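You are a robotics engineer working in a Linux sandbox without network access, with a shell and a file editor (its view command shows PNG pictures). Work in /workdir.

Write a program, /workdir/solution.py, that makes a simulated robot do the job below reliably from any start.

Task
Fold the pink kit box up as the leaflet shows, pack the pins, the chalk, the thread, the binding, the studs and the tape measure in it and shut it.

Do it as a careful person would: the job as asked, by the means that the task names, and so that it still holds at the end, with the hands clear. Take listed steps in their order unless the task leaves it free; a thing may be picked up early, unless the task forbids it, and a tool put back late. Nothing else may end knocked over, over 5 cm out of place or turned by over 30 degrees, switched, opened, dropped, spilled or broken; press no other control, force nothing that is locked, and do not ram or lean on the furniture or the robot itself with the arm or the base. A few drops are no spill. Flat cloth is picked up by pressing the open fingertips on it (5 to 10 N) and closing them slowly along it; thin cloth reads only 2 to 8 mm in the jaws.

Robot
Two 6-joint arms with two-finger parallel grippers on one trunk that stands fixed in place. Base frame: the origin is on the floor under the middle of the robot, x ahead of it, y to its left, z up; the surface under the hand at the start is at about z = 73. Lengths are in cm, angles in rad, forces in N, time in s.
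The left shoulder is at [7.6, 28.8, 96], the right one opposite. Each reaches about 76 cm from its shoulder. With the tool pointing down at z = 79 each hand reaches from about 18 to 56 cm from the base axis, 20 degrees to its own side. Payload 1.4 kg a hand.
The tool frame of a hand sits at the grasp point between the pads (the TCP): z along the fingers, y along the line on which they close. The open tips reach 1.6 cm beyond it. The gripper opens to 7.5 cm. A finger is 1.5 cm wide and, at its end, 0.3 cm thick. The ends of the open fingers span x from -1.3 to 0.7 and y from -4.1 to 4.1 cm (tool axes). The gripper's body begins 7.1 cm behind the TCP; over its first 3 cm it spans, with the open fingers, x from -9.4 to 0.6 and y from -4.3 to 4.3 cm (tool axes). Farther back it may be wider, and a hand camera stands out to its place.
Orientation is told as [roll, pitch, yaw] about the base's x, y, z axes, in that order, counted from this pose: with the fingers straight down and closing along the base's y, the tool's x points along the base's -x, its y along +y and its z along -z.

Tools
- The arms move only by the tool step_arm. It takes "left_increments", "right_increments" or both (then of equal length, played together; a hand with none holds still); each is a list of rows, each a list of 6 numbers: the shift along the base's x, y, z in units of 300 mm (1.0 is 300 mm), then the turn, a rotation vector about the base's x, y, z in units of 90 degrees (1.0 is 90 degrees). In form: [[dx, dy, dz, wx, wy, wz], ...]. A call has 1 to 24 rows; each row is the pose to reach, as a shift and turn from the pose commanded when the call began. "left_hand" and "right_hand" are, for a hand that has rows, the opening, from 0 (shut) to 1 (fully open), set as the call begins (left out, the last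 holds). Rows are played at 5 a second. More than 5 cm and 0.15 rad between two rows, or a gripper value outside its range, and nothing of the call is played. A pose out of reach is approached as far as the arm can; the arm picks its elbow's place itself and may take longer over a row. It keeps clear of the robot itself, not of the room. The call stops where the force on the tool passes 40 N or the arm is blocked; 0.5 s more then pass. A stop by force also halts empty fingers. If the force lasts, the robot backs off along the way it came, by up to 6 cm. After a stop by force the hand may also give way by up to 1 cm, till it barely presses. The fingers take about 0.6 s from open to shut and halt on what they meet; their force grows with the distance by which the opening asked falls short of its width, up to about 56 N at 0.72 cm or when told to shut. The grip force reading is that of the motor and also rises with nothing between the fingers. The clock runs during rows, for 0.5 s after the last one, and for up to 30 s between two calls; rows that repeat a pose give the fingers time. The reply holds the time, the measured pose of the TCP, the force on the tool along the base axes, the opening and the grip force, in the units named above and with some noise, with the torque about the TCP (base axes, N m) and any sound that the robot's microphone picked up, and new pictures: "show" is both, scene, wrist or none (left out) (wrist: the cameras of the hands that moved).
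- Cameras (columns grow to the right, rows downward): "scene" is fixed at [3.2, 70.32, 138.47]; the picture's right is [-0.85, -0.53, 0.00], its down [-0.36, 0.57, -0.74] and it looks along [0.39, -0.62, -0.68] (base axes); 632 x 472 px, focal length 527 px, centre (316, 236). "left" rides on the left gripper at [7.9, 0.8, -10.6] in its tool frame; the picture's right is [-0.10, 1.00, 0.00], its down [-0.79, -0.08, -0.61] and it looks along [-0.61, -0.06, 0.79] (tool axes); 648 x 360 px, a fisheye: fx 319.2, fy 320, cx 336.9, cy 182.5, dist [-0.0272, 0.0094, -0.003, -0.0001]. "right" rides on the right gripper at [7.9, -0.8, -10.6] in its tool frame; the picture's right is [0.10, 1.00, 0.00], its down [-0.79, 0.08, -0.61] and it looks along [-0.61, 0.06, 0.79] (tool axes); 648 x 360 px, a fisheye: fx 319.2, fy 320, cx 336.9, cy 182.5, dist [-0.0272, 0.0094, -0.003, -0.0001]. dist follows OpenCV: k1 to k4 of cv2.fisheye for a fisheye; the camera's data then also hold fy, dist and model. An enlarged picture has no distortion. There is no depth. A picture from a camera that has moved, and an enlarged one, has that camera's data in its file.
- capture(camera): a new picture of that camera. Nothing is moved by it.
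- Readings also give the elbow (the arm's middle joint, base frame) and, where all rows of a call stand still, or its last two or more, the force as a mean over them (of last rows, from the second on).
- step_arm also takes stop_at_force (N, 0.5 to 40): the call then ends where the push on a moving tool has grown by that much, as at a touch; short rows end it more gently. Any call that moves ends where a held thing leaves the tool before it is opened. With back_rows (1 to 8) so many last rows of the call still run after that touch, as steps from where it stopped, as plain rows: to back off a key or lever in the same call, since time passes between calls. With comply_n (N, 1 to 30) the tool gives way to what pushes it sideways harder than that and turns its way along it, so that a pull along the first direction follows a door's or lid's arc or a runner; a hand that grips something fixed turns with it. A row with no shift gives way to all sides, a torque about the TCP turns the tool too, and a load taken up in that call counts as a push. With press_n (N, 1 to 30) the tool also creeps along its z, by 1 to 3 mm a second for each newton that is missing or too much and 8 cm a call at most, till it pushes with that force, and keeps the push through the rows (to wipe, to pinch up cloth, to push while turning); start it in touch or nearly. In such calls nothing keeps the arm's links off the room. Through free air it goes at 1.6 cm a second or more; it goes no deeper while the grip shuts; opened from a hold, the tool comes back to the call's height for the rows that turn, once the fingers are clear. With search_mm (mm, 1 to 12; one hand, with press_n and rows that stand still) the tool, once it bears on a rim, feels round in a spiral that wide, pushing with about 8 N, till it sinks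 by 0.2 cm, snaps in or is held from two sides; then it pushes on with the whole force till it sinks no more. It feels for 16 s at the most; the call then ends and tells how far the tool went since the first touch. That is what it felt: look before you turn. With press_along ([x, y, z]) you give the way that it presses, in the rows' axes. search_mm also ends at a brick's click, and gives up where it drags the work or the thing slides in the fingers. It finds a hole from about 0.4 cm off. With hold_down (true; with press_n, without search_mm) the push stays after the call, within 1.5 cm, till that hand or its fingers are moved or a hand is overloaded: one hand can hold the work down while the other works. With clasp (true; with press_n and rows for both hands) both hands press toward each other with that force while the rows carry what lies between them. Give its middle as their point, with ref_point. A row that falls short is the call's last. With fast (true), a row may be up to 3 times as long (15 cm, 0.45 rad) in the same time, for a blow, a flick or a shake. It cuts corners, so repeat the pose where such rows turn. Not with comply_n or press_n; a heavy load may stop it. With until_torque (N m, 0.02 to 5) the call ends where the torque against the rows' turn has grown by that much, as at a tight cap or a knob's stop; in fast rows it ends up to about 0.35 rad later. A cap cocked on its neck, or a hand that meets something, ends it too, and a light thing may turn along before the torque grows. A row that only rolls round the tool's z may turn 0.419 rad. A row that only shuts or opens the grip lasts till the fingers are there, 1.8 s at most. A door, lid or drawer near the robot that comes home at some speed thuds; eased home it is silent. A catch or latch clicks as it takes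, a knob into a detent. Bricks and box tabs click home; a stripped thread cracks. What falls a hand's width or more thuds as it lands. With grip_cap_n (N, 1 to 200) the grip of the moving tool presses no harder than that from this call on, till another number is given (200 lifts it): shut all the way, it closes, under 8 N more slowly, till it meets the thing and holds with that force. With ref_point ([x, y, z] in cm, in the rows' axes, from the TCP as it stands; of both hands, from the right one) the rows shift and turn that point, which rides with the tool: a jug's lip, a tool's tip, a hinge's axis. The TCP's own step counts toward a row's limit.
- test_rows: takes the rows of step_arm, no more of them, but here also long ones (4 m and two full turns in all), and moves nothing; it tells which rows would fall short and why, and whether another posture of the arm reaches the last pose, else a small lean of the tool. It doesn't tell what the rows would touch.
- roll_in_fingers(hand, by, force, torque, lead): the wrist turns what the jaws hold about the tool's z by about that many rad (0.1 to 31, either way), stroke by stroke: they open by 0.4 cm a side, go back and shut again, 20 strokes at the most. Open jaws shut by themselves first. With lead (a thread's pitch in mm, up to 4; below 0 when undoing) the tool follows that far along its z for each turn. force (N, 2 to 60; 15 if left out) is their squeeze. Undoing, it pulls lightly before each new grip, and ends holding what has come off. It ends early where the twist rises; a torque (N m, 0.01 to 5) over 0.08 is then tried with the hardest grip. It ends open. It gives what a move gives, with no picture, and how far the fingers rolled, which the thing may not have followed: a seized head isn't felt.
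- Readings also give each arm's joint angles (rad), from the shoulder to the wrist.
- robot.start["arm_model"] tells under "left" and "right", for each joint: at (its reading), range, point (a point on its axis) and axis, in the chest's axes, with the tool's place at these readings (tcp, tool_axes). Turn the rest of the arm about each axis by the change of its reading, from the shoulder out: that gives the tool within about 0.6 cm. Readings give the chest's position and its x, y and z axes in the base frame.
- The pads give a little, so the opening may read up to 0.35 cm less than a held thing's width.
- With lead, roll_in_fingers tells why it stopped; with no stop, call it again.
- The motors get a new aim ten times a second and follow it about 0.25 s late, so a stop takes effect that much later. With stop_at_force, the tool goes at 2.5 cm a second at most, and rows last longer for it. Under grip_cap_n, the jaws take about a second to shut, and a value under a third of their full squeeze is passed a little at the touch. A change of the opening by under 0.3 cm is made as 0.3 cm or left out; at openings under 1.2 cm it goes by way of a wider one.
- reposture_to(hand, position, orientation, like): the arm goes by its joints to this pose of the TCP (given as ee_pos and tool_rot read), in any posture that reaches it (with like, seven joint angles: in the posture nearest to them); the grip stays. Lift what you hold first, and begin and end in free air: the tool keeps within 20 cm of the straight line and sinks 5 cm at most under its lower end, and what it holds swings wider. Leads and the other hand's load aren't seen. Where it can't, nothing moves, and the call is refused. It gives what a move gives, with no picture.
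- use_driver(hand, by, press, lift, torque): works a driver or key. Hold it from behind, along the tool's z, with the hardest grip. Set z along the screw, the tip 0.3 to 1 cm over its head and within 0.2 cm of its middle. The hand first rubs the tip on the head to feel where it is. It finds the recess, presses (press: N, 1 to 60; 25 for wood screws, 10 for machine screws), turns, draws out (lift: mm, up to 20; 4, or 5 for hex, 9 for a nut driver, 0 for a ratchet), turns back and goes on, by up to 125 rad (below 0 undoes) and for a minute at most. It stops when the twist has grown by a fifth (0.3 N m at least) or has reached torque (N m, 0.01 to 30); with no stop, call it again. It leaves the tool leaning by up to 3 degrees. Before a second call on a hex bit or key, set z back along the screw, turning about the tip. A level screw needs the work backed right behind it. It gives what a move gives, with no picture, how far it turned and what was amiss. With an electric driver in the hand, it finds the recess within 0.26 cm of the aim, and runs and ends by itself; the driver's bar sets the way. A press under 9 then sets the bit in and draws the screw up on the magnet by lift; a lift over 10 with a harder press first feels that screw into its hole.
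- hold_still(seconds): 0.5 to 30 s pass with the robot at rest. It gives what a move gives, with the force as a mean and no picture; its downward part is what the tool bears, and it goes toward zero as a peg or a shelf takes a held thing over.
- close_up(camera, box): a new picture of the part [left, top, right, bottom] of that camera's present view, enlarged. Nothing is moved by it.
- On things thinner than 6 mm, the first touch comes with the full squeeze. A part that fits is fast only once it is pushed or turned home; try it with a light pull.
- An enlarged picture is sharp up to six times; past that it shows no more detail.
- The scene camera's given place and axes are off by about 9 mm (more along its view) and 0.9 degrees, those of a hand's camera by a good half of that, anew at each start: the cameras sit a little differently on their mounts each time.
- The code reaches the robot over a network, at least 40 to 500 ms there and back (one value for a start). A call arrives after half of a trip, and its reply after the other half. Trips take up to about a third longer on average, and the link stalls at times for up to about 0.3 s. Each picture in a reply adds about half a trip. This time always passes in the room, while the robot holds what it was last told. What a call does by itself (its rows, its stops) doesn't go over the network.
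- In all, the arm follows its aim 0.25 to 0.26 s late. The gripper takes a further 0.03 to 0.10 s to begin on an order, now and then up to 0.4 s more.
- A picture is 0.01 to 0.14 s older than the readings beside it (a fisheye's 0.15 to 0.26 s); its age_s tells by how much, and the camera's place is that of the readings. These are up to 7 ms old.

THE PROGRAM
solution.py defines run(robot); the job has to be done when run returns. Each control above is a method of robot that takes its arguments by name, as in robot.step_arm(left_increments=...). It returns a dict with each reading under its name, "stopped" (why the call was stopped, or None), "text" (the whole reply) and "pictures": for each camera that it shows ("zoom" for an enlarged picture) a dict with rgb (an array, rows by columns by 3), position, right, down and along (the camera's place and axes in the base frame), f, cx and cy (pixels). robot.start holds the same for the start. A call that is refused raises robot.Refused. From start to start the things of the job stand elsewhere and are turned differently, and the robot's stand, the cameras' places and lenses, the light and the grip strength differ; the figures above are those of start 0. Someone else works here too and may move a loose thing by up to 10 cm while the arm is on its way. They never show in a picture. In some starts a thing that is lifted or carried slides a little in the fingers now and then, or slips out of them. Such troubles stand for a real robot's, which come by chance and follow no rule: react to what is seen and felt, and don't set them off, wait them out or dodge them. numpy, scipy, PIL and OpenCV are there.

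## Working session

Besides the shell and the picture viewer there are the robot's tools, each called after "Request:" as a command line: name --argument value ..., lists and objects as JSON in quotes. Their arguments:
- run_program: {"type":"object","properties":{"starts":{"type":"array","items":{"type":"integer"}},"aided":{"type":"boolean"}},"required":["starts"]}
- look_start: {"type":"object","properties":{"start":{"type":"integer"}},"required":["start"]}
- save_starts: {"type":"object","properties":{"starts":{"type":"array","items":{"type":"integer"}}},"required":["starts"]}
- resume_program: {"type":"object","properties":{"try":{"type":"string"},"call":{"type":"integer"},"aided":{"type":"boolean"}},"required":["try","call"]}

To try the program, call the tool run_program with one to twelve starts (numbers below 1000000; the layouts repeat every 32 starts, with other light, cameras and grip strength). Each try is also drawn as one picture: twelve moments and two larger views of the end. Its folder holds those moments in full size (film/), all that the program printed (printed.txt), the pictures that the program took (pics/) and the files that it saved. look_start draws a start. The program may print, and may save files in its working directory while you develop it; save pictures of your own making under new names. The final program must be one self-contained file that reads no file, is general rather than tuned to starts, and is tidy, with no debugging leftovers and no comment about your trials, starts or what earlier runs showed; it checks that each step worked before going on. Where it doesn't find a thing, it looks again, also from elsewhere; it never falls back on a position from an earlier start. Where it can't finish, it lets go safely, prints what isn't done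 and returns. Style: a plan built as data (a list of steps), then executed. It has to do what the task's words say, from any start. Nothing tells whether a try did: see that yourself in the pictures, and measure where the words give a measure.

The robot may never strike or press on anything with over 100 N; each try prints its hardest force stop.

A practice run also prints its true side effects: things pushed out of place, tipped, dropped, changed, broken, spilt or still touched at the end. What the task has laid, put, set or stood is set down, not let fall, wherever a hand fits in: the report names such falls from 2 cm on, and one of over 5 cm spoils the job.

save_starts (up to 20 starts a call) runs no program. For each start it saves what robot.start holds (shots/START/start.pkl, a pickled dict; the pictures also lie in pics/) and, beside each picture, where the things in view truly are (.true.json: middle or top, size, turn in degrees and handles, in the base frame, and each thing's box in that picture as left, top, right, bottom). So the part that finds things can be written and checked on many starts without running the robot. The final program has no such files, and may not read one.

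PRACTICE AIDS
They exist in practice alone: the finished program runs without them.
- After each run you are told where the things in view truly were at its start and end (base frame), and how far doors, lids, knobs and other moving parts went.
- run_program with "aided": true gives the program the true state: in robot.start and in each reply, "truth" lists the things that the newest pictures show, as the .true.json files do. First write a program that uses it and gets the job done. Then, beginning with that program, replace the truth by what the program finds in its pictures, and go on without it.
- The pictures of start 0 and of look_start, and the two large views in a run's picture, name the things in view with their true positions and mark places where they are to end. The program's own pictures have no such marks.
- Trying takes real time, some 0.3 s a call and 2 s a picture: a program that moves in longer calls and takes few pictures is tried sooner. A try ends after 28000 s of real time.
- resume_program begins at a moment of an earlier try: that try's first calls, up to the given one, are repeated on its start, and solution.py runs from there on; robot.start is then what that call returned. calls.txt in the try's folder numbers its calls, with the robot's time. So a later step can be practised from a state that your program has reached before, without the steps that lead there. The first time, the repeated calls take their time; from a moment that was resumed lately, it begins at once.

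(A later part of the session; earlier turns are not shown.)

Request:
run_program --starts '[141,142,143,144,145,146,147,148,149,150,151,152]' --aided true

```text
start 141: the program ran to its end; ended at 2402 s after 987 calls; force stops 0; side effects: none; picture: runs/117_start141/film.png
truly, at the start (base frame, cm): pink kit box middle [52.6, 20.3, 73.1], turned 25.0 degrees; pins middle [60.5, -21.4, 74.8], turned -114.0 degrees; pink kit box inside top [52.5, 20.4, 73.3], turned 25.0 degrees; chalk middle [48.1, -25.7, 74.7], turned -124.0 degrees; thread middle [44.6, -13.0, 74.8], turned -110.0 degrees; binding middle [40.1, -21.5, 74.8], turned -121.0 degrees; studs middle [56.1, -29.9, 74.8], turned -118.0 degrees; tape measure middle [52.5, -17.4, 74.8], turned -118.0 degrees; pink kit box left side middle [40.8, 14.7, 73.1], turned to 0.0 degrees (shut 90.0, open 0.0); pink kit box left front ear middle [45.4, 5.0, 73.1], turned to -0.0 degrees (shut 90.0, open 0.0); small work board middle [50.3, -21.4, 73.4], turned -118.0 degrees; pink kit box left back ear middle [36.3, 24.2, 73.1], turned to 0.0 degrees (shut 90.0, open 0.0); pink kit box front wall middle [57.1, 10.7, 73.1], turned to -0.0 degrees (shut 90.0, open 0.0); pink kit box wall top middle [58.3, 8.2, 73.1], turned to -0.0 degrees (shut 90.0, open 0.0); pink kit box left lid wing middle [32.8, 34.1, 73.1], turned to 0.0 degrees (shut 90.0, open 0.0); pink kit box inner wall middle [59.4, 5.8, 73.1], turned to -0.0 degrees (shut 90.0, open 0.0)
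truly, at the end (base frame, cm): pink kit box middle [33.2, 10.0, 73.1], turned 8.0 degrees; pink kit box back wall middle [32.1, 18.2, 75.6], turned to 87.5 degrees (shut 90.0, open 0.0); pink kit box lid middle [33.1, 10.7, 77.6], turned to 94.7 degrees (shut 90.0, open 0.0); pink kit box right lid wing middle [43.2, 11.8, 75.8], turned to 92.5 degrees (shut 90.0, open 0.0); small work board middle [50.3, -21.5, 73.4], turned -118.0 degrees; pink kit box right side middle [43.8, 11.4, 75.6], turned to 89.7 degrees (shut 90.0, open 0.0); pink kit box left back ear middle [24.2, 16.6, 75.6], turned to 89.6 degrees (shut 90.0, open 0.0); pink kit box wall top middle [34.3, 2.2, 78.0], turned to 79.7 degrees (shut 90.0, open 0.0); pink kit box left lid wing middle [23.1, 9.1, 75.8], turned to 92.4 degrees (shut 90.0, open 0.0); pink kit box inner wall middle [34.2, 2.6, 75.7], turned to 99.4 degrees (shut 90.0, open 0.0); pink kit box left side middle [22.6, 8.5, 75.6], turned to 89.6 degrees (shut 90.0, open 0.0); pink kit box front wall middle [34.3, 1.9, 75.6], turned to 89.5 degrees (shut 90.0, open 0.0)
truly, parts that move: pink kit box left side turns from 90 (shut) to 0 (open) degrees: 0 at the start, 0 to 144.4 on the way, 89.6 at the end; pink kit box left front ear turns from 90 (shut) to 0 (open) degrees: -0 at the start, -19.2 to 147.3 on the way, 89.6 at the end; pink kit box left back ear turns from 90 (shut) to 0 (open) degrees: 0 at the start, -19.5 to 147.9 on the way, 89.6 at the end; pink kit box front wall turns from 90 (shut) to 0 (open) degrees: -0 at the start, -0.2 to 90.7 on the way, 89.5 at the end; pink kit box wall top turns from 90 (shut) to 0 (open) degrees: -0 at the start, -0.2 to 81.2 on the way, 79.7 at the end; pink kit box left lid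 wing turns from 90 (shut) to 0 (open) degrees: 0 at the start, 0 to 156.5 on the way, 92.4 at the end; pink kit box inner wall turns from 90 (shut) to 0 (open) degrees: -0 at the start, -0 to 126.8 on the way, 99.4 at the end; pink kit box back wall turns from 90 (shut) to 0 (open) degrees: -0 at the start, -1.4 to 90.5 on the way, 87.5 at the end
While folding the right side: the arm fell short
While packing the pins: the jaws did not close on the pins
While packing the pins: the pins lay elsewhere
While packing the studs: the studs lay elsewhere
The box is folded, packed and shut.
cpu 199

start 142: the program ran to its end; ended at 2037 s after 750 calls; force stops 0; side effects: none; picture: runs/117_start142/film.png
truly, at the start (base frame, cm): pink kit box middle [37.3, 20.4, 73.1], turned -60.0 degrees; pins middle [52.3, -26.3, 74.8], turned -103.0 degrees; pink kit box inside top [37.4, 20.5, 73.3], turned -60.0 degrees; chalk middle [40.9, -32.9, 74.7], turned -113.0 degrees; thread middle [35.1, -21.1, 74.8], turned -99.0 degrees; binding middle [32.3, -30.3, 74.8], turned -110.0 degrees; studs middle [49.5, -35.5, 74.8], turned -107.0 degrees; tape measure middle [43.6, -23.9, 74.8], turned -107.0 degrees; pink kit box right front ear middle [34.4, 3.7, 73.1], turned to -0.0 degrees (shut 90.0, open 0.0); pink kit box inner wall middle [23.4, 12.4, 73.1], turned to -0.0 degrees (shut 90.0, open 0.0); pink kit box wall top middle [25.7, 13.8, 73.1], turned to -0.0 degrees (shut 90.0, open 0.0); small work board middle [42.3, -28.3, 73.4], turned -107.0 degrees; pink kit box front wall middle [28.1, 15.1, 73.1], turned to -0.0 degrees (shut 90.0, open 0.0); pink kit box right side middle [43.8, 9.0, 73.1], turned to 0.0 degrees (shut 90.0,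 open 0.0); pink kit box left front ear middle [21.5, 26.4, 73.1], turned to -0.0 degrees (shut 90.0, open 0.0); pink kit box right back ear middle [52.9, 14.3, 73.1], turned to 0.0 degrees (shut 90.0, open 0.0)
truly, at the end (base frame, cm): pink kit box middle [37.7, 4.6, 73.1], turned -1.0 degrees; pink kit box inside top [37.7, 4.7, 73.3], turned -1.0 degrees; small work board middle [42.3, -28.3, 73.4], turned -107.0 degrees; pink kit box back wall middle [37.9, 12.8, 75.6], turned to 87.5 degrees (shut 90.0, open 0.0); pink kit box left back ear middle [29.9, 12.6, 75.6], turned to 89.4 degrees (shut 90.0, open 0.0); pink kit box lid middle [37.7, 5.3, 77.8], turned to 93.8 degrees (shut 90.0, open 0.0); pink kit box wall top middle [37.5, -3.3, 78.0], turned to 80.8 degrees (shut 90.0, open 0.0); pink kit box right lid wing middle [47.8, 4.8, 75.9], turned to 92.7 degrees (shut 90.0, open 0.0); pink kit box front wall middle [37.5, -3.6, 75.6], turned to 89.5 degrees (shut 90.0, open 0.0); pink kit box right side middle [48.4, 4.3, 75.6], turned to 89.4 degrees (shut 90.0, open 0.0); pink kit box inner wall middle [37.5, -2.9, 75.7], turned to 98.2 degrees (shut 90.0, open 0.0); pink kit box left lid wing middle [27.6, 5.2, 75.9], turned to 92.4 degrees (shut 90.0, open 0.0); pink kit box lid flap middle [37.5, -2.5, 75.6], turned to 85.9 degrees (shut 90.0, open 0.0); pink kit box left side middle [27.0, 4.8, 75.6], turned to 89.5 degrees (shut 90.0, open 0.0)
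truly, parts that move: pink kit box right front ear turns from 90 (shut) to 0 (open) degrees: -0 at the start, -18.4 to 154.6 on the way, 89.6 at the end; pink kit box inner wall turns from 90 (shut) to 0 (open) degrees: -0 at the start, -0.1 to 126.6 on the way, 98.2 at the end; pink kit box wall top turns from 90 (shut) to 0 (open) degrees: -0 at the start, -0.7 to 82.2 on the way, 80.8 at the end; pink kit box front wall turns from 90 (shut) to 0 (open) degrees: -0 at the start, -0.2 to 90.6 on the way, 89.5 at the end; pink kit box right side turns from 90 (shut) to 0 (open) degrees: 0 at the start, 0 to 144.1 on the way, 89.4 at the end; pink kit box left front ear turns from 90 (shut) to 0 (open) degrees: -0 at the start, -18.7 to 147.7 on the way, 89.6 at the end; pink kit box right back ear turns from 90 (shut) to 0 (open) degrees: 0 at the start, -18.8 to 147 on the way, 89.5 at the end; pink kit box left back ear turns from 90 (shut) to 0 (open) degrees: 0 at the start, -19 to 147.4 on the way, 89.4 at the end
While raising the back wall: a back ear stands out
The box is folded, packed and shut.
cpu 188

start 143: the program ran to its end; ended at 1713 s after 694 calls; force stops 0; side effects: none; picture: runs/117_start143/film.png
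truly, at the start (base frame, cm): pink kit box middle [41.7, 11.1, 73.1], turned -33.0 degrees; pins middle [40.7, -36.3, 74.8], turned 175.0 degrees; pink kit box inside top [41.8, 11.3, 73.3], turned -33.0 degrees; chalk middle [32.6, -26.0, 74.7], turned 165.0 degrees; thread middle [43.4, -18.5, 74.8], turned 179.0 degrees; binding middle [33.9, -17.1, 74.8], turned 168.0 degrees; studs middle [31.2, -34.9, 74.8], turned 171.0 degrees; tape measure middle [41.9, -27.4, 74.8], turned 171.0 degrees; pink kit box inner wall middle [33.0, -2.3, 73.1], turned to -0.0 degrees (shut 90.0, open 0.0); pink kit box wall top middle [34.5, -0.1, 73.1], turned to -0.0 degrees (shut 90.0, open 0.0); pink kit box front wall middle [35.9, 2.2, 73.1], turned to -0.0 degrees (shut 90.0, open 0.0); pink kit box left front ear middle [24.9, 9.1, 73.1], turned to -0.0 degrees (shut 90.0, open 0.0); small work board middle [37.3, -26.7, 73.4], turned 171.0 degrees; pink kit box left side middle [30.7, 18.2, 73.1], turned to 0.0 degrees (shut 90.0, open 0.0); pink kit box right front ear middle [46.8, -5.0, 73.1], turned to -0.0 degrees (shut 90.0, open 0.0); pink kit box right side middle [52.7, 4.0, 73.1], turned to 0.0 degrees (shut 90.0, open 0.0)
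truly, at the end (base frame, cm): pink kit box middle [36.6, 7.5, 73.1], turned 5.0 degrees; pink kit box inside top [36.6, 7.6, 73.3], turned 5.0 degrees; small work board middle [37.3, -26.7, 73.4], turned 171.0 degrees; pink kit box back wall middle [35.9, 15.7, 75.6], turned to 87.5 degrees (shut 90.0, open 0.0); pink kit box lid middle [36.6, 8.2, 77.8], turned to 93.8 degrees (shut 90.0, open 0.0); pink kit box left back ear middle [28.0, 14.6, 75.6], turned to 89.4 degrees (shut 90.0, open 0.0); pink kit box right side middle [47.3, 8.4, 75.6], turned to 89.5 degrees (shut 90.0, open 0.0); pink kit box left lid wing middle [26.5, 7.0, 75.9], turned to 92.1 degrees (shut 90.0, open 0.0); pink kit box wall top middle [37.3, -0.4, 78.0], turned to 80.6 degrees (shut 90.0, open 0.0); pink kit box left side middle [26.0, 6.5, 75.6], turned to 89.5 degrees (shut 90.0, open 0.0); pink kit box front wall middle [37.3, -0.7, 75.6], turned to 89.5 degrees (shut 90.0, open 0.0); pink kit box inner wall middle [37.3, 0.0, 75.7], turned to 98.5 degrees (shut 90.0, open 0.0); pink kit box lid flap middle [37.2, 0.5, 75.6], turned to 85.9 degrees (shut 90.0, open 0.0); pink kit box left front ear middle [29.6, -1.0, 75.6], turned to 89.6 degrees (shut 90.0, open 0.0)
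truly, parts that move: pink kit box inner wall turns from 90 (shut) to 0 (open) degrees: -0 at the start, -0 to 127.1 on the way, 98.5 at the end; pink kit box wall top turns from 90 (shut) to 0 (open) degrees: -0 at the start, -0.8 to 81.9 on the way, 80.6 at the end; pink kit box front wall turns from 90 (shut) to 0 (open) degrees: -0 at the start, -0.3 to 90.7 on the way, 89.5 at the end; pink kit box left front ear turns from 90 (shut) to 0 (open) degrees: -0 at the start, -17.7 to 147.6 on the way, 89.6 at the end; pink kit box left side turns from 90 (shut) to 0 (open) degrees: 0 at the start, 0 to 143.8 on the way, 89.5 at the end; pink kit box right front ear turns from 90 (shut) to 0 (open) degrees: -0 at the start, -18.9 to 154.8 on the way, 89.6 at the end; pink kit box right side turns from 90 (shut) to 0 (open) degrees: 0 at the start, 0 to 144.3 on the way, 89.5 at the end; pink kit box left back ear turns from 90 (shut) to 0 (open) degrees: 0 at the start, -18 to 147.7 on the way, 89.4 at the end
The box is folded, packed and shut.
cpu 114

start 144: the program ran to its end; ended at 1565 s after 645 calls; force stops 0; side effects: none; picture: runs/117_start144/film.png
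truly, at the start (base frame, cm): pink kit box middle [36.9, 13.4, 73.1], turned -98.0 degrees; pins middle [34.8, -22.7, 74.8], turned 33.0 degrees; pink kit box inside top [37.1, 13.4, 73.3], turned -98.0 degrees; chalk middle [47.5, -25.9, 74.7], turned 23.0 degrees; thread middle [43.5, -38.4, 74.8], turned 37.0 degrees; binding middle [51.9, -33.7, 74.8], turned 26.0 degrees; studs middle [43.1, -18.0, 74.8], turned 29.0 degrees; tape measure middle [39.3, -30.5, 74.8], turned 29.0 degrees; pink kit box right front ear middle [24.5, 1.9, 73.1], turned to -0.0 degrees (shut 90.0, open 0.0); pink kit box right side middle [35.1, 0.5, 73.1], turned to 0.0 degrees (shut 90.0, open 0.0); pink kit box front wall middle [26.4, 14.9, 73.1], turned to -0.0 degrees (shut 90.0, open 0.0); pink kit box wall top middle [23.7, 15.2, 73.1], turned to -0.0 degrees (shut 90.0, open 0.0); pink kit box inner wall middle [21.1, 15.6, 73.1], turned to -0.0 degrees (shut 90.0, open 0.0); pink kit box right back ear middle [45.5, -1.0, 73.1], turned to 0.0 degrees (shut 90.0, open 0.0); small work board middle [43.3, -28.2, 73.4], turned 29.0 degrees; pink kit box back wall middle [47.4, 11.9, 73.1], turned to -0.0 degrees (shut 90.0, open 0.0)
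truly, at the end (base frame, cm): pink kit box middle [37.6, 6.5, 73.1], turned 5.0 degrees; pink kit box inside top [37.6, 6.6, 73.3], turned 5.0 degrees; small work board middle [43.3, -28.2, 73.4], turned 29.0 degrees; pink kit box back wall middle [36.9, 14.7, 75.6], turned to 87.5 degrees (shut 90.0, open 0.0); pink kit box left back ear middle [29.0, 13.5, 75.6], turned to 89.4 degrees (shut 90.0, open 0.0); pink kit box lid middle [37.6, 7.2, 77.7], turned to 94.6 degrees (shut 90.0, open 0.0); pink kit box right lid wing middle [47.7, 7.8, 75.8], turned to 92.6 degrees (shut 90.0, open 0.0); pink kit box right side middle [48.3, 7.4, 75.6], turned to 89.9 degrees (shut 90.0, open 0.0); pink kit box wall top middle [38.4, -1.4, 78.0], turned to 80.1 degrees (shut 90.0, open 0.0); pink kit box left lid wing middle [27.5, 6.0, 75.8], turned to 92.0 degrees (shut 90.0, open 0.0); pink kit box left side middle [27.0, 5.5, 75.6], turned to 89.6 degrees (shut 90.0, open 0.0); pink kit box front wall middle [38.4, -1.7, 75.6], turned to 89.5 degrees (shut 90.0, open 0.0); pink kit box inner wall middle [38.3, -1.0, 75.7], turned to 98.9 degrees (shut 90.0, open 0.0)
truly, parts that move: pink kit box right front ear turns from 90 (shut) to 0 (open) degrees: -0 at the start, -18.4 to 154.1 on the way, 89.6 at the end; pink kit box right side turns from 90 (shut) to 0 (open) degrees: 0 at the start, 0 to 144.1 on the way, 89.9 at the end; pink kit box front wall turns from 90 (shut) to 0 (open) degrees: -0 at the start, -0.2 to 90.6 on the way, 89.5 at the end; pink kit box wall top turns from 90 (shut) to 0 (open) degrees: -0 at the start, -1 to 81.7 on the way, 80.1 at the end; pink kit box inner wall turns from 90 (shut) to 0 (open) degrees: -0 at the start, -0.2 to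 126.3 on the way, 98.9 at the end; pink kit box right back ear turns from 90 (shut) to 0 (open) degrees: 0 at the start, -18.8 to 146.8 on the way, 89.4 at the end; pink kit box back wall turns from 90 (shut) to 0 (open) degrees: -0 at the start, -1.3 to 90.5 on the way, 87.5 at the end; pink kit box left side turns from 90 (shut) to 0 (open) degrees: 0 at the start, 0 to 143.6 on the way, 89.6 at the end
The box is folded, packed and shut.
cpu 128

start 145: the program ran to its end; ended at 2009 s after 807 calls; force stops 0; side effects: none; picture: runs/117_start145/film.png
truly, at the start (base frame, cm): pink kit box middle [40.9, 13.9, 73.1], turned 56.0 degrees; pins middle [28.5, -35.8, 74.8], turned 140.0 degrees; pink kit box inside top [40.8, 14.0, 73.3], turned 56.0 degrees; chalk middle [27.8, -22.6, 74.7], turned 130.0 degrees; thread middle [40.9, -22.8, 74.8], turned 144.0 degrees; binding middle [34.0, -16.1, 74.8], turned 133.0 degrees; studs middle [21.5, -29.1, 74.8], turned 136.0 degrees; tape measure middle [34.6, -29.1, 74.8], turned 136.0 degrees; pink kit box left side middle [33.7, 3.0, 73.1], turned to 0.0 degrees (shut 90.0, open 0.0); pink kit box left back ear middle [24.9, 8.9, 73.1], turned to 0.0 degrees (shut 90.0, open 0.0); pink kit box left front ear middle [42.6, -2.9, 73.1], turned to -0.0 degrees (shut 90.0, open 0.0); small work board middle [31.2, -25.9, 73.4], turned 136.0 degrees; pink kit box left lid wing middle [16.8, 15.5, 73.1], turned to 0.0 degrees (shut 90.0, open 0.0); pink kit box back wall middle [32.1, 19.8, 73.1], turned to -0.0 degrees (shut 90.0, open 0.0); pink kit box front wall middle [49.7, 8.0, 73.1], turned to -0.0 degrees (shut 90.0, open 0.0); pink kit box wall top middle [52.0, 6.5, 73.1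], turned to -0.0 degrees (shut 90.0, open 0.0)
truly, at the end (base frame, cm): pink kit box middle [34.0, 7.2, 73.1], turned 6.0 degrees; small work board middle [31.2, -25.9, 73.4], turned 136.0 degrees; pink kit box back wall middle [33.1, 15.4, 75.6], turned to 87.5 degrees (shut 90.0, open 0.0); pink kit box lid middle [33.9, 7.9, 77.8], turned to 93.6 degrees (shut 90.0, open 0.0); pink kit box right lid wing middle [44.0, 8.7, 76.0], turned to 93.2 degrees (shut 90.0, open 0.0); pink kit box right side middle [44.6, 8.3, 75.6], turned to 89.9 degrees (shut 90.0, open 0.0); pink kit box left back ear middle [25.2, 14.1, 75.6], turned to 89.5 degrees (shut 90.0, open 0.0); pink kit box wall top middle [34.9, -0.6, 78.0], turned to 82.3 degrees (shut 90.0, open 0.0); pink kit box front wall middle [34.9, -1.0, 75.6], turned to 89.4 degrees (shut 90.0, open 0.0); pink kit box left lid wing middle [23.9, 6.5, 76.0], turned to 91.9 degrees (shut 90.0, open 0.0); pink kit box inner wall middle [34.8, -0.3, 75.7], turned to 96.8 degrees (shut 90.0, open 0.0); pink kit box lid flap middle [34.8, 0.2, 75.7], turned to 86.1 degrees (shut 90.0, open 0.0); pink kit box left side middle [23.4, 6.0, 75.6], turned to 89.4 degrees (shut 90.0, open 0.0)
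truly, parts that move: pink kit box left side turns from 90 (shut) to 0 (open) degrees: 0 at the start, 0 to 143.9 on the way, 89.4 at the end; pink kit box left back ear turns from 90 (shut) to 0 (open) degrees: 0 at the start, -18.1 to 148.1 on the way, 89.5 at the end; pink kit box left front ear turns from 90 (shut) to 0 (open) degrees: -0 at the start, -17.8 to 147.5 on the way, 89.6 at the end; pink kit box left lid wing turns from 90 (shut) to 0 (open) degrees: 0 at the start, 0 to 155.6 on the way, 91.9 at the end; pink kit box back wall turns from 90 (shut) to 0 (open) degrees: -0 at the start, -2.3 to 90.5 on the way, 87.5 at the end; pink kit box front wall turns from 90 (shut) to 0 (open) degrees: -0 at the start, -0.2 to 90.5 on the way, 89.4 at the end; pink kit box wall top turns from 90 (shut) to 0 (open) degrees: -0 at the start, -0.6 to 83.6 on the way, 82.3 at the end; pink kit box right back ear turns from 90 (shut) to 0 (open) degrees: 0 at the start, -20 to 154.2 on the way, 89.4 at the end
While packing the studs: the studs lay elsewhere
While fetching the studs: the studs seemed out of reach
While fetching the studs: the studs seemed out of reach
While fetching the studs: the studs seemed out of reach
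While fetching the studs: the studs seemed out of reach
While fetching the studs: the studs seemed out of reach
The box is folded, packed and shut.
cpu 133

start 146: the program ran to its end; ended at 1825 s after 783 calls; force stops 1, the hardest at 40 N; side effects: none; picture: runs/117_start146/film.png
truly, at the start (base frame, cm): pink kit box middle [42.4, 15.1, 73.1], turned -88.0 degrees; pins middle [56.7, -8.7, 74.8], turned -57.0 degrees; pink kit box inside top [42.6, 15.1, 73.3], turned -88.0 degrees; chalk middle [53.6, -21.5, 74.7], turned -67.0 degrees; thread middle [41.0, -17.6, 74.8], turned -53.0 degrees; binding middle [45.8, -26.0, 74.8], turned -64.0 degrees; studs middle [61.4, -17.1, 74.8], turned -61.0 degrees; tape measure middle [49.0, -13.3, 74.8], turned -61.0 degrees; pink kit box front wall middle [31.9, 14.8, 73.1], turned to -0.0 degrees (shut 90.0, open 0.0); pink kit box wall top middle [29.1, 14.7, 73.1], turned to -0.0 degrees (shut 90.0, open 0.0); pink kit box right front ear middle [32.1, 1.7, 73.1], turned to -0.0 degrees (shut 90.0, open 0.0); pink kit box inner wall middle [26.4, 14.6, 73.1], turned to -0.0 degrees (shut 90.0, open 0.0); pink kit box right side middle [42.9, 2.0, 73.1], turned to 0.0 degrees (shut 90.0, open 0.0); pink kit box left front ear middle [31.3, 27.8, 73.1], turned to -0.0 degrees (shut 90.0, open 0.0); pink kit box left side middle [42.0, 28.2, 73.1], turned to 0.0 degrees (shut 90.0, open 0.0); pink kit box back wall middle [53.0, 15.5, 73.1], turned to -0.0 degrees (shut 90.0, open 0.0)
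truly, at the end (base frame, cm): pink kit box middle [35.8, 5.7, 73.1], turned 7.0 degrees; pink kit box back wall middle [34.8, 13.9, 75.6], turned to 87.4 degrees (shut 90.0, open 0.0); small work board middle [51.2, -17.3, 73.4], turned -61.0 degrees; pink kit box lid middle [35.7, 6.4, 77.8], turned to 93.6 degrees (shut 90.0, open 0.0); pink kit box left back ear middle [26.9, 12.5, 75.6], turned to 89.4 degrees (shut 90.0, open 0.0); pink kit box right lid wing middle [45.8, 7.3, 76.0], turned to 92.2 degrees (shut 90.0, open 0.0); pink kit box right side middle [46.4, 6.9, 75.6], turned to 89.5 degrees (shut 90.0, open 0.0); pink kit box wall top middle [36.7, -2.1, 78.0], turned to 83.2 degrees (shut 90.0, open 0.0); pink kit box front wall middle [36.7, -2.5, 75.6], turned to 89.4 degrees (shut 90.0, open 0.0); pink kit box inner wall middle [36.6, -1.8, 75.7], turned to 95.9 degrees (shut 90.0, open 0.0); pink kit box lid flap middle [36.6, -1.3, 75.7], turned to 86.1 degrees (shut 90.0, open 0.0); pink kit box left lid wing middle [25.7, 4.9, 76.0], turned to 92.3 degrees (shut 90.0, open 0.0); pink kit box left side middle [25.2, 4.4, 75.6], turned to 89.4 degrees (shut 90.0, open 0.0)
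truly, parts that move: pink kit box front wall turns from 90 (shut) to 0 (open) degrees: -0 at the start, -0.2 to 90.6 on the way, 89.4 at the end; pink kit box wall top turns from 90 (shut) to 0 (open) degrees: -0 at the start, -0.8 to 84.6 on the way, 83.2 at the end; pink kit box right front ear turns from 90 (shut) to 0 (open) degrees: -0 at the start, -18.3 to 155.1 on the way, 89.6 at the end; pink kit box inner wall turns from 90 (shut) to 0 (open) degrees: -0 at the start, -0 to 125.9 on the way, 95.9 at the end; pink kit box right side turns from 90 (shut) to 0 (open) degrees: 0 at the start, 0 to 144.1 on the way, 89.5 at the end; pink kit box left front ear turns from 90 (shut) to 0 (open) degrees: -0 at the start, -14.8 to 147.5 on the way, 89.6 at the end; pink kit box left side turns from 90 (shut) to 0 (open) degrees: 0 at the start, 0 to 143.1 on the way, 89.4 at the end; pink kit box back wall turns from 90 (shut) to 0 (open) degrees: -0 at the start, -1.1 to 90.5 on the way, 87.4 at the end
While lifting the left side: stopped in row 7 (left hand): the force on the tool passed its limit at 40 N (the readings are from after the stop); the commanded pose is now the measured one
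The box is folded, packed and shut.
cpu 152

start 147: the program ran to its end; ended at 2665 s after 1091 calls; force stops 1, the hardest at 40 N; side effects: none; picture: runs/117_start147/film.png
truly, at the start (base frame, cm): pink kit box middle [48.1, 23.5, 73.1], turned 43.0 degrees; pins middle [39.0, -13.5, 74.8], turned 74.0 degrees; pink kit box inside top [48.0, 23.7, 73.3], turned 43.0 degrees; chalk middle [50.7, -7.6, 74.7], turned 64.0 degrees; thread middle [55.9, -19.7, 74.8], turned 78.0 degrees; binding middle [59.2, -10.7, 74.8], turned 67.0 degrees; studs middle [42.3, -4.5, 74.8], turned 70.0 degrees; tape measure middle [47.5, -16.4, 74.8], turned 70.0 degrees; small work board middle [49.1, -12.1, 73.4], turned 70.0 degrees; pink kit box left back ear middle [31.4, 22.5, 73.1], turned to 0.0 degrees (shut 90.0, open 0.0); pink kit box left front ear middle [45.8, 6.8, 73.1], turned to -0.0 degrees (shut 90.0, open 0.0); pink kit box left side middle [38.5, 14.7, 73.1], turned to 0.0 degrees (shut 90.0, open 0.0); pink kit box left lid wing middle [25.1, 30.8, 73.1], turned to 0.0 degrees (shut 90.0, open 0.0); pink kit box back wall middle [41.0, 31.3, 73.1], turned to -0.0 degrees (shut 90.0, open 0.0); pink kit box lid middle [34.2, 38.8, 73.1], turned to 0.0 degrees (shut 90.0, open 0.0); pink kit box inner wall middle [58.9, 11.7, 73.1], turned to -0.0 degrees (shut 90.0, open 0.0)
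truly, at the end (base frame, cm): pink kit box middle [33.1, 11.4, 73.1], turned 7.0 degrees; pink kit box back wall middle [32.1, 19.6, 75.6], turned to 87.4 degrees (shut 90.0, open 0.0); pink kit box lid middle [33.0, 12.1, 77.8], turned to 93.8 degrees (shut 90.0, open 0.0); pink kit box right lid wing middle [43.1, 13.1, 75.9], turned to 92.4 degrees (shut 90.0, open 0.0); pink kit box right side middle [43.7, 12.7, 75.6], turned to 89.8 degrees (shut 90.0, open 0.0); pink kit box left back ear middle [24.2, 18.1, 75.6], turned to 89.4 degrees (shut 90.0, open 0.0); small work board middle [49.5, -14.1, 73.4], turned 75.0 degrees; pink kit box wall top middle [34.1, 3.6, 78.0], turned to 78.3 degrees (shut 90.0, open 0.0); pink kit box left lid wing middle [23.0, 10.5, 75.9], turned to 91.8 degrees (shut 90.0, open 0.0); pink kit box inner wall middle [34.1, 3.9, 75.7], turned to 100.7 degrees (shut 90.0, open 0.0); pink kit box left side middle [22.5, 10.0, 75.6], turned to 89.5 degrees (shut 90.0, open 0.0); pink kit box front wall middle [34.2, 3.2, 75.6], turned to 89.5 degrees (shut 90.0, open 0.0)
truly, parts that move: pink kit box left back ear turns from 90 (shut) to 0 (open) degrees: 0 at the start, -6.1 to 145.2 on the way, 89.4 at the end; pink kit box left front ear turns from 90 (shut) to 0 (open) degrees: -0 at the start, -5.9 to 147.1 on the way, 89.6 at the end; pink kit box left side turns from 90 (shut) to 0 (open) degrees: 0 at the start, 0 to 138.5 on the way, 89.5 at the end; pink kit box left lid wing turns from 90 (shut) to 0 (open) degrees: 0 at the start, 0 to 155.5 on the way, 91.8 at the end; pink kit box back wall turns from 90 (shut) to 0 (open) degrees: -0 at the start, -2.2 to 90.5 on the way, 87.4 at the end; pink kit box lid turns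 from 90 (shut) to 0 (open) degrees: 0 at the start, -0.8 to 93.8 on the way, 93.8 at the end; pink kit box inner wall turns from 90 (shut) to 0 (open) degrees: -0 at the start, -0 to 130.1 on the way, 100.7 at the end; pink kit box right back ear turns from 90 (shut) to 0 (open) degrees: 0 at the start, -8.9 to 154.9 on the way, 89.4 at the end
While folding the right side: the flap is not between the jaws
While folding the left wing: the flap is not between the jaws
While folding the right wing: the flap is not between the jaws
While packing the chalk: the chalk lay elsewhere
The box is folded, packed and shut.
cpu 242

start 148: the program ran to its end; ended at 1933 s after 769 calls; force stops 2, the hardest at 40 N; side effects: none; picture: runs/117_start148/film.png
truly, at the start (base frame, cm): pink kit box middle [39.4, 11.8, 73.1], turned -82.0 degrees; pins middle [38.1, -27.7, 74.8], turned -168.0 degrees; pink kit box inside top [39.6, 11.8, 73.3], turned -82.0 degrees; chalk middle [27.4, -20.1, 74.7], turned -178.0 degrees; thread middle [35.7, -9.9, 74.8], turned -164.0 degrees; binding middle [26.2, -11.2, 74.8], turned -175.0 degrees; studs middle [28.6, -29.0, 74.8], turned -172.0 degrees; tape measure middle [36.7, -18.8, 74.8], turned -172.0 degrees; pink kit box wall top middle [26.2, 10.0, 73.1], turned to -0.0 degrees (shut 90.0, open 0.0); pink kit box front wall middle [28.9, 10.4, 73.1], turned to -0.0 degrees (shut 90.0, open 0.0); pink kit box inner wall middle [23.6, 9.6, 73.1], turned to -0.0 degrees (shut 90.0, open 0.0); pink kit box right front ear middle [30.6, -2.6, 73.1], turned to -0.0 degrees (shut 90.0, open 0.0); pink kit box right side middle [41.2, -1.1, 73.1], turned to 0.0 degrees (shut 90.0, open 0.0); pink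 kit box left front ear middle [27.0, 23.3, 73.1], turned to -0.0 degrees (shut 90.0, open 0.0); small work board middle [32.2, -19.4, 73.4], turned -172.0 degrees; pink kit box left side middle [37.6, 24.8, 73.1], turned to 0.0 degrees (shut 90.0, open 0.0)
truly, at the end (base frame, cm): pink kit box middle [40.9, 8.4, 73.1], turned 10.0 degrees; pink kit box inside top [40.9, 8.6, 73.3], turned 10.0 degrees; pink kit box back wall middle [39.5, 16.5, 75.6], turned to 87.5 degrees (shut 90.0, open 0.0); pink kit box lid middle [40.8, 9.1, 77.7], turned to 94.4 degrees (shut 90.0, open 0.0); pink kit box left back ear middle [31.7, 14.7, 75.6], turned to 89.4 degrees (shut 90.0, open 0.0); small work board middle [32.2, -19.4, 73.4], turned -172.0 degrees; pink kit box right side middle [51.4, 10.3, 75.6], turned to 89.6 degrees (shut 90.0, open 0.0); pink kit box left lid wing middle [30.9, 7.1, 75.8], turned to 92.3 degrees (shut 90.0, open 0.0); pink kit box left side middle [30.4, 6.5, 75.6], turned to 89.7 degrees (shut 90.0, open 0.0); pink kit box wall top middle [42.3, 0.7, 78.0], turned to 81.8 degrees (shut 90.0, open 0.0); pink kit box inner wall middle [42.2, 1.0, 75.7], turned to 97.3 degrees (shut 90.0, open 0.0); pink kit box front wall middle [42.4, 0.3, 75.6], turned to 89.5 degrees (shut 90.0, open 0.0)
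truly, parts that move: pink kit box wall top turns from 90 (shut) to 0 (open) degrees: -0 at the start, -0 to 82.8 on the way, 81.8 at the end; pink kit box front wall turns from 90 (shut) to 0 (open) degrees: -0 at the start, -0.1 to 90.7 on the way, 89.5 at the end; pink kit box inner wall turns from 90 (shut) to 0 (open) degrees: -0 at the start, -0 to 125.9 on the way, 97.3 at the end; pink kit box right front ear turns from 90 (shut) to 0 (open) degrees: -0 at the start, -19 to 154.2 on the way, 89.6 at the end; pink kit box right side turns from 90 (shut) to 0 (open) degrees: 0 at the start, 0 to 144.4 on the way, 89.6 at the end; pink kit box left front ear turns from 90 (shut) to 0 (open) degrees: -0 at the start, -14.9 to 146.8 on the way, 89.6 at the end; pink kit box left side turns from 90 (shut) to 0 (open) degrees: 0 at the start, 0 to 143.1 on the way, 89.7 at the end; pink kit box left back ear turns from 90 (shut) to 0 (open) degrees: 0 at the start, -16 to 142.3 on the way, 89.4 at the end
While lifting the left side: stopped in row 1 (left hand): the force on the tool passed its limit at 40 N (the readings are from after the stop); the commanded pose is now the measured one
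While lifting the right side: stopped in row 9 (left hand): the force on the tool passed its limit at 40 N (the readings are from after the stop); the commanded pose is now the measured one
While folding the lid flap: the flap lies too flat
While packing the chalk: the chalk lay elsewhere
The box is folded, packed and shut.
cpu 131

start 149: the program ran to its end; ended at 1599 s after 678 calls; force stops 0; side effects: none; picture: runs/117_start149/film.png
truly, at the start (base frame, cm): pink kit box middle [43.5, 19.1, 73.1], turned 28.0 degrees; pins middle [41.3, -17.6, 74.8], turned -73.0 degrees; pink kit box inside top [43.5, 19.2, 73.3], turned 28.0 degrees; chalk middle [34.7, -28.9, 74.7], turned -83.0 degrees; thread middle [23.8, -21.6, 74.8], turned -69.0 degrees; binding middle [25.9, -31.0, 74.8], turned -80.0 degrees; studs middle [43.5, -26.9, 74.8], turned -77.0 degrees; tape measure middle [32.6, -19.8, 74.8], turned -77.0 degrees; small work board middle [33.6, -24.3, 73.4], turned -77.0 degrees; pink kit box left front ear middle [37.1, 3.5, 73.1], turned to -0.0 degrees (shut 90.0, open 0.0); pink kit box left side middle [32.0, 13.0, 73.1], turned to 0.0 degrees (shut 90.0, open 0.0); pink kit box left back ear middle [27.1, 22.3, 73.1], turned to 0.0 degrees (shut 90.0, open 0.0); pink kit box front wall middle [48.5, 9.8, 73.1], turned to -0.0 degrees (shut 90.0, open 0.0); pink kit box wall top middle [49.8, 7.3, 73.1], turned to -0.0 degrees (shut 90.0, open 0.0); pink kit box inner wall middle [51.1, 5.0, 73.1], turned to -0.0 degrees (shut 90.0, open 0.0); pink kit box back wall middle [38.6, 28.4, 73.1], turned to -0.0 degrees (shut 90.0, open 0.0)
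truly, at the end (base frame, cm): pink kit box middle [41.1, 6.9, 73.1], turned 4.0 degrees; pink kit box inside top [41.1, 7.0, 73.3], turned 4.0 degrees; small work board middle [33.6, -24.2, 73.4], turned -77.0 degrees; pink kit box back wall middle [40.5, 15.1, 75.6], turned to 87.5 degrees (shut 90.0, open 0.0); pink kit box left back ear middle [32.6, 14.1, 75.6], turned to 89.4 degrees (shut 90.0, open 0.0); pink kit box lid middle [41.1, 7.6, 77.8], turned to 93.9 degrees (shut 90.0, open 0.0); pink kit box left lid wing middle [31.0, 6.6, 75.9], turned to 92.5 degrees (shut 90.0, open 0.0); pink kit box right side middle [51.8, 7.6, 75.6], turned to 89.5 degrees (shut 90.0, open 0.0); pink kit box wall top middle [41.7, -1.0, 78.0], turned to 82.4 degrees (shut 90.0, open 0.0); pink kit box left side middle [30.5, 6.1, 75.6], turned to 89.9 degrees (shut 90.0, open 0.0); kit box leaflet middle [74.8, 25.6, 86.3], turned -77.0 degrees; pink kit box front wall middle [41.7, -1.3, 75.6], turned to 89.4 degrees (shut 90.0, open 0.0); pink kit box inner wall middle [41.7, -0.6, 75.7], turned to 96.7 degrees (shut 90.0, open 0.0); pink kit box lid flap middle [41.6, -0.1, 75.6], turned to 85.8 degrees (shut 90.0, open 0.0)
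truly, parts that move: pink kit box left front ear turns from 90 (shut) to 0 (open) degrees: -0 at the start, -15.9 to 147.4 on the way, 89.6 at the end; pink kit box left side turns from 90 (shut) to 0 (open) degrees: 0 at the start, 0 to 143.3 on the way, 89.9 at the end; pink kit box left back ear turns from 90 (shut) to 0 (open) degrees: 0 at the start, -16.3 to 147 on the way, 89.4 at the end; pink kit box front wall turns from 90 (shut) to 0 (open) degrees: -0 at the start, -0.2 to 90.7 on the way, 89.4 at the end; pink kit box wall top turns from 90 (shut) to 0 (open) degrees: -0 at the start, -0 to 83.8 on the way, 82.4 at the end; pink kit box inner wall turns from 90 (shut) to 0 (open) degrees: -0 at the start, -0 to 125.4 on the way, 96.7 at the end; pink kit box back wall turns from 90 (shut) to 0 (open) degrees: -0 at the start, -1.4 to 90.5 on the way, 87.5 at the end; pink kit box lid turns from 90 (shut) to 0 (open) degrees: 0 at the start, -0.2 to 93.9 on the way, 93.9 at the end
The box is folded, packed and shut.
cpu 115

start 150: the program ran to its end; ended at 1769 s after 711 calls; force stops 0; side effects: none; picture: runs/117_start150/film.png
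truly, at the start (base frame, cm): pink kit box middle [51.9, 24.2, 73.1], turned -15.0 degrees; pins middle [47.0, -24.7, 74.8], turned 176.0 degrees; pink kit box inside top [51.9, 24.4, 73.3], turned -15.0 degrees; chalk middle [38.9, -14.4, 74.7], turned 166.0 degrees; thread middle [49.7, -6.9, 74.8], turned 180.0 degrees; binding middle [40.2, -5.5, 74.8], turned 169.0 degrees; studs middle [37.5, -23.3, 74.8], turned 172.0 degrees; tape measure middle [48.2, -15.8, 74.8], turned 172.0 degrees; pink kit box left front ear middle [36.5, 17.1, 73.1], turned to -0.0 degrees (shut 90.0, open 0.0); small work board middle [43.6, -15.1, 73.4], turned 172.0 degrees; pink kit box inner wall middle [47.8, 8.7, 73.1], turned to -0.0 degrees (shut 90.0, open 0.0); pink kit box wall top middle [48.5, 11.3, 73.1], turned to -0.0 degrees (shut 90.0, open 0.0); pink kit box front wall middle [49.2, 14.0, 73.1], turned to -0.0 degrees (shut 90.0, open 0.0); pink kit box left side middle [39.2, 27.5, 73.1], turned to 0.0 degrees (shut 90.0, open 0.0); pink kit box left back ear middle [41.9, 37.7, 73.1], turned to 0.0 degrees (shut 90.0, open 0.0); pink kit box right front ear middle [61.8, 10.5, 73.1], turned to -0.0 degrees (shut 90.0, open 0.0)
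truly, at the end (base frame, cm): pink kit box back wall middle [31.8, 20.0, 75.6], turned to 87.5 degrees (shut 90.0, open 0.0); pink kit box lid middle [32.3, 12.5, 77.8], turned to 93.9 degrees (shut 90.0, open 0.0); pink kit box right lid wing middle [42.4, 12.9, 75.9], turned to 92.7 degrees (shut 90.0, open 0.0); pink kit box right side middle [42.9, 12.5, 75.6], turned to 89.8 degrees (shut 90.0, open 0.0); small work board middle [43.6, -15.1, 73.4], turned 172.0 degrees; pink kit box left back ear middle [23.8, 19.1, 75.6], turned to 89.4 degrees (shut 90.0, open 0.0); pink kit box wall top middle [32.8, 3.9, 78.0], turned to 80.2 degrees (shut 90.0, open 0.0); pink kit box left lid wing middle [22.2, 11.5, 75.9], turned to 91.9 degrees (shut 90.0, open 0.0); pink kit box inner wall middle [32.8, 4.3, 75.7], turned to 98.8 degrees (shut 90.0, open 0.0); pink kit box left side middle [21.7, 11.1, 75.6], turned to 89.6 degrees (shut 90.0, open 0.0); pink kit box front wall middle [32.8, 3.6, 75.6], turned to 89.5 degrees (shut 90.0, open 0.0)
truly, parts that move: pink kit box left front ear turns from 90 (shut) to 0 (open) degrees: -0 at the start, -17.9 to 147.5 on the way, 89.6 at the end; pink kit box inner wall turns from 90 (shut) to 0 (open) degrees: -0 at the start, -0 to 128.4 on the way, 98.8 at the end; pink kit box wall top turns from 90 (shut) to 0 (open) degrees: -0 at the start, -1 to 81.5 on the way, 80.2 at the end; pink kit box front wall turns from 90 (shut) to 0 (open) degrees: -0 at the start, -0.2 to 90.6 on the way, 89.5 at the end; pink kit box left side turns from 90 (shut) to 0 (open) degrees: 0 at the start, 0 to 143.9 on the way, 89.6 at the end; pink kit box left back ear turns from 90 (shut) to 0 (open) degrees: 0 at the start, -18.3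 to 145.2 on the way, 89.4 at the end; pink kit box right front ear turns from 90 (shut) to 0 (open) degrees: -0 at the start, -19.3 to 154.5 on the way, 89.6 at the end; pink kit box back wall turns from 90 (shut) to 0 (open) degrees: -0 at the start, -2 to 90.5 on the way, 87.5 at the end
The box is folded, packed and shut.
cpu 142

start 151: the program ran to its end; ended at 1756 s after 764 calls; force stops 0; side effects: none; picture: runs/117_start151/film.png
truly, at the start (base frame, cm): pink kit box middle [37.2, 20.1, 73.1], turned -67.0 degrees; pins middle [42.0, -29.5, 74.8], turned -153.0 degrees; pink kit box inside top [37.3, 20.2, 73.3], turned -67.0 degrees; chalk middle [29.7, -24.9, 74.7], turned -163.0 degrees; thread middle [35.1, -12.9, 74.8], turned -149.0 degrees; binding middle [26.3, -16.6, 74.8], turned -160.0 degrees; studs middle [33.2, -33.2, 74.8], turned -157.0 degrees; tape measure middle [38.4, -21.3, 74.8], turned -157.0 degrees; small work board middle [34.2, -23.0, 73.4], turned -157.0 degrees; pink kit box right front ear middle [32.4, 3.9, 73.1], turned to -0.0 degrees (shut 90.0, open 0.0); pink kit box inner wall middle [22.4, 13.8, 73.1], turned to -0.0 degrees (shut 90.0, open 0.0); pink kit box wall top middle [24.9, 14.9, 73.1], turned to -0.0 degrees (shut 90.0, open 0.0); pink kit box front wall middle [27.4, 16.0, 73.1], turned to -0.0 degrees (shut 90.0, open 0.0); pink kit box right side middle [42.3, 8.1, 73.1], turned to 0.0 degrees (shut 90.0, open 0.0); pink kit box left front ear middle [22.2, 27.9, 73.1], turned to -0.0 degrees (shut 90.0, open 0.0); pink kit box right back ear middle [51.9, 12.2, 73.1], turned to 0.0 degrees (shut 90.0, open 0.0)
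truly, at the end (base frame, cm): pink kit box middle [39.0, 5.8, 73.1], turned 7.0 degrees; pink kit box inside top [38.9, 5.9, 73.3], turned 7.0 degrees; small work board middle [34.2, -23.0, 73.4], turned -157.0 degrees; pink kit box back wall middle [38.0, 14.0, 75.6], turned to 87.5 degrees (shut 90.0, open 0.0); pink kit box left back ear middle [30.1, 12.6, 75.6], turned to 89.4 degrees (shut 90.0, open 0.0); pink kit box lid middle [38.9, 6.5, 77.7], turned to 94.3 degrees (shut 90.0, open 0.0); pink kit box right lid wing middle [49.0, 7.4, 75.8], turned to 92.3 degrees (shut 90.0, open 0.0); pink kit box right side middle [49.5, 7.0, 75.6], turned to 89.6 degrees (shut 90.0, open 0.0); pink kit box wall top middle [39.9, -2.0, 78.0], turned to 83.4 degrees (shut 90.0, open 0.0); pink kit box left lid wing middle [28.8, 5.0, 75.8], turned to 91.9 degrees (shut 90.0, open 0.0); pink kit box front wall middle [39.9, -2.4, 75.6], turned to 89.4 degrees (shut 90.0, open 0.0); pink kit box inner wall middle [39.8, -1.7, 75.7], turned to 95.7 degrees (shut 90.0, open 0.0); pink kit box left side middle [28.4, 4.5, 75.6], turned to 89.6 degrees (shut 90.0, open 0.0); pink kit box lid flap middle [39.8, -1.2, 75.5], turned to 85.4 degrees (shut 90.0, open 0.0)
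truly, parts that move: pink kit box right front ear turns from 90 (shut) to 0 (open) degrees: -0 at the start, -16.7 to 154.3 on the way, 89.6 at the end; pink kit box inner wall turns from 90 (shut) to 0 (open) degrees: -0 at the start, -0 to 126.9 on the way, 95.7 at the end; pink kit box wall top turns from 90 (shut) to 0 (open) degrees: -0 at the start, -0.8 to 85 on the way, 83.4 at the end; pink kit box front wall turns from 90 (shut) to 0 (open) degrees: -0 at the start, -0.2 to 90.7 on the way, 89.4 at the end; pink kit box right side turns from 90 (shut) to 0 (open) degrees: 0 at the start, 0 to 143.5 on the way, 89.6 at the end; pink kit box left front ear turns from 90 (shut) to 0 (open) degrees: -0 at the start, -17 to 147.6 on the way, 89.6 at the end; pink kit box right back ear turns from 90 (shut) to 0 (open) degrees: 0 at the start, -17.1 to 154.3 on the way, 89.6 at the end; pink kit box left back ear turns from 90 (shut) to 0 (open) degrees: 0 at the start, -17.3 to 145.8 on the way, 89.4 at the end
The box is folded, packed and shut.
cpu 138

start 152: the program ran to its end; ended at 1843 s after 685 calls; force stops 0; side effects: none; picture: runs/117_start152/film.png
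truly, at the start (base frame, cm): pink kit box middle [45.9, 25.7, 73.1], turned -22.0 degrees; pins middle [39.6, -14.9, 74.8], turned 17.0 degrees; pink kit box inside top [46.0, 25.9, 73.3], turned -22.0 degrees; chalk middle [51.0, -21.5, 74.7], turned 7.0 degrees; thread middle [43.6, -32.4, 74.8], turned 21.0 degrees; binding middle [53.0, -30.3, 74.8], turned 10.0 degrees; studs middle [49.0, -12.8, 74.8], turned 13.0 degrees; tape measure middle [41.8, -23.6, 74.8], turned 13.0 degrees; pink kit box inner wall middle [40.0, 10.8, 73.1], turned to -0.0 degrees (shut 90.0, open 0.0); pink kit box left front ear middle [29.8, 20.5, 73.1], turned to -0.0 degrees (shut 90.0, open 0.0); pink kit box wall top middle [41.0, 13.3, 73.1], turned to -0.0 degrees (shut 90.0, open 0.0); pink kit box front wall middle [42.0, 15.9, 73.1], turned to -0.0 degrees (shut 90.0, open 0.0); pink kit box left side middle [33.7, 30.5, 73.1], turned to 0.0 degrees (shut 90.0, open 0.0); pink kit box right front ear middle [54.1, 10.9, 73.1], turned to -0.0 degrees (shut 90.0, open 0.0); small work board middle [46.3, -22.6, 73.4], turned 13.0 degrees; pink kit box right side middle [58.0, 20.9, 73.1], turned to 0.0 degrees (shut 90.0, open 0.0)
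truly, at the end (base frame, cm): pink kit box middle [36.8, 4.3, 73.1], turned 7.0 degrees; pink kit box inside top [36.8, 4.5, 73.3], turned 7.0 degrees; small work board middle [46.3, -22.6, 73.4], turned 13.0 degrees; pink kit box back wall middle [35.9, 12.5, 75.6], turned to 87.5 degrees (shut 90.0, open 0.0); pink kit box lid middle [36.8, 5.0, 77.7], turned to 94.3 degrees (shut 90.0, open 0.0); pink kit box left back ear middle [28.0, 11.2, 75.6], turned to 89.4 degrees (shut 90.0, open 0.0); pink kit box wall top middle [37.8, -3.5, 78.0], turned to 83.0 degrees (shut 90.0, open 0.0); pink kit box right lid wing middle [46.8, 6.0, 75.8], turned to 92.2 degrees (shut 90.0, open 0.0); pink kit box right side middle [47.4, 5.6, 75.6], turned to 89.6 degrees (shut 90.0, open 0.0); pink kit box front wall middle [37.8, -3.8, 75.6], turned to 89.4 degrees (shut 90.0, open 0.0); pink kit box inner wall middle [37.7, -3.1, 75.7], turned to 96.1 degrees (shut 90.0, open 0.0); pink kit box lid flap middle [37.7, -2.6, 75.5], turned to 85.4 degrees (shut 90.0, open 0.0); pink kit box left lid wing middle [26.7, 3.6, 75.8], turned to 92.2 degrees (shut 90.0, open 0.0); pink kit box left side middle [26.2, 3.1, 75.6], turned to 89.6 degrees (shut 90.0, open 0.0)
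truly, parts that move: pink kit box inner wall turns from 90 (shut) to 0 (open) degrees: -0 at the start, -0.1 to 127.1 on the way, 96.1 at the end; pink kit box left front ear turns from 90 (shut) to 0 (open) degrees: -0 at the start, -18.5 to 147.8 on the way, 89.6 at the end; pink kit box wall top turns from 90 (shut) to 0 (open) degrees: -0 at the start, -0.3 to 84.2 on the way, 83 at the end; pink kit box front wall turns from 90 (shut) to 0 (open) degrees: -0 at the start, -0.2 to 90.6 on the way, 89.4 at the end; pink kit box left side turns from 90 (shut) to 0 (open) degrees: 0 at the start, 0 to 144.2 on the way, 89.6 at the end; pink kit box right front ear turns from 90 (shut) to 0 (open) degrees: -0 at the start, -20.1 to 154.6 on the way, 89.6 at the end; pink kit box right side turns from 90 (shut) to 0 (open) degrees: 0 at the start, 0 to 144.8 on the way, 89.6 at the end; pink kit box left back ear turns from 90 (shut) to 0 (open) degrees: 0 at the start, -18.9 to 144.6 on the way, 89.4 at the end
While packing the tape measure: the tape measure slipped out
The box is folded, packed and shut.
cpu 126
```

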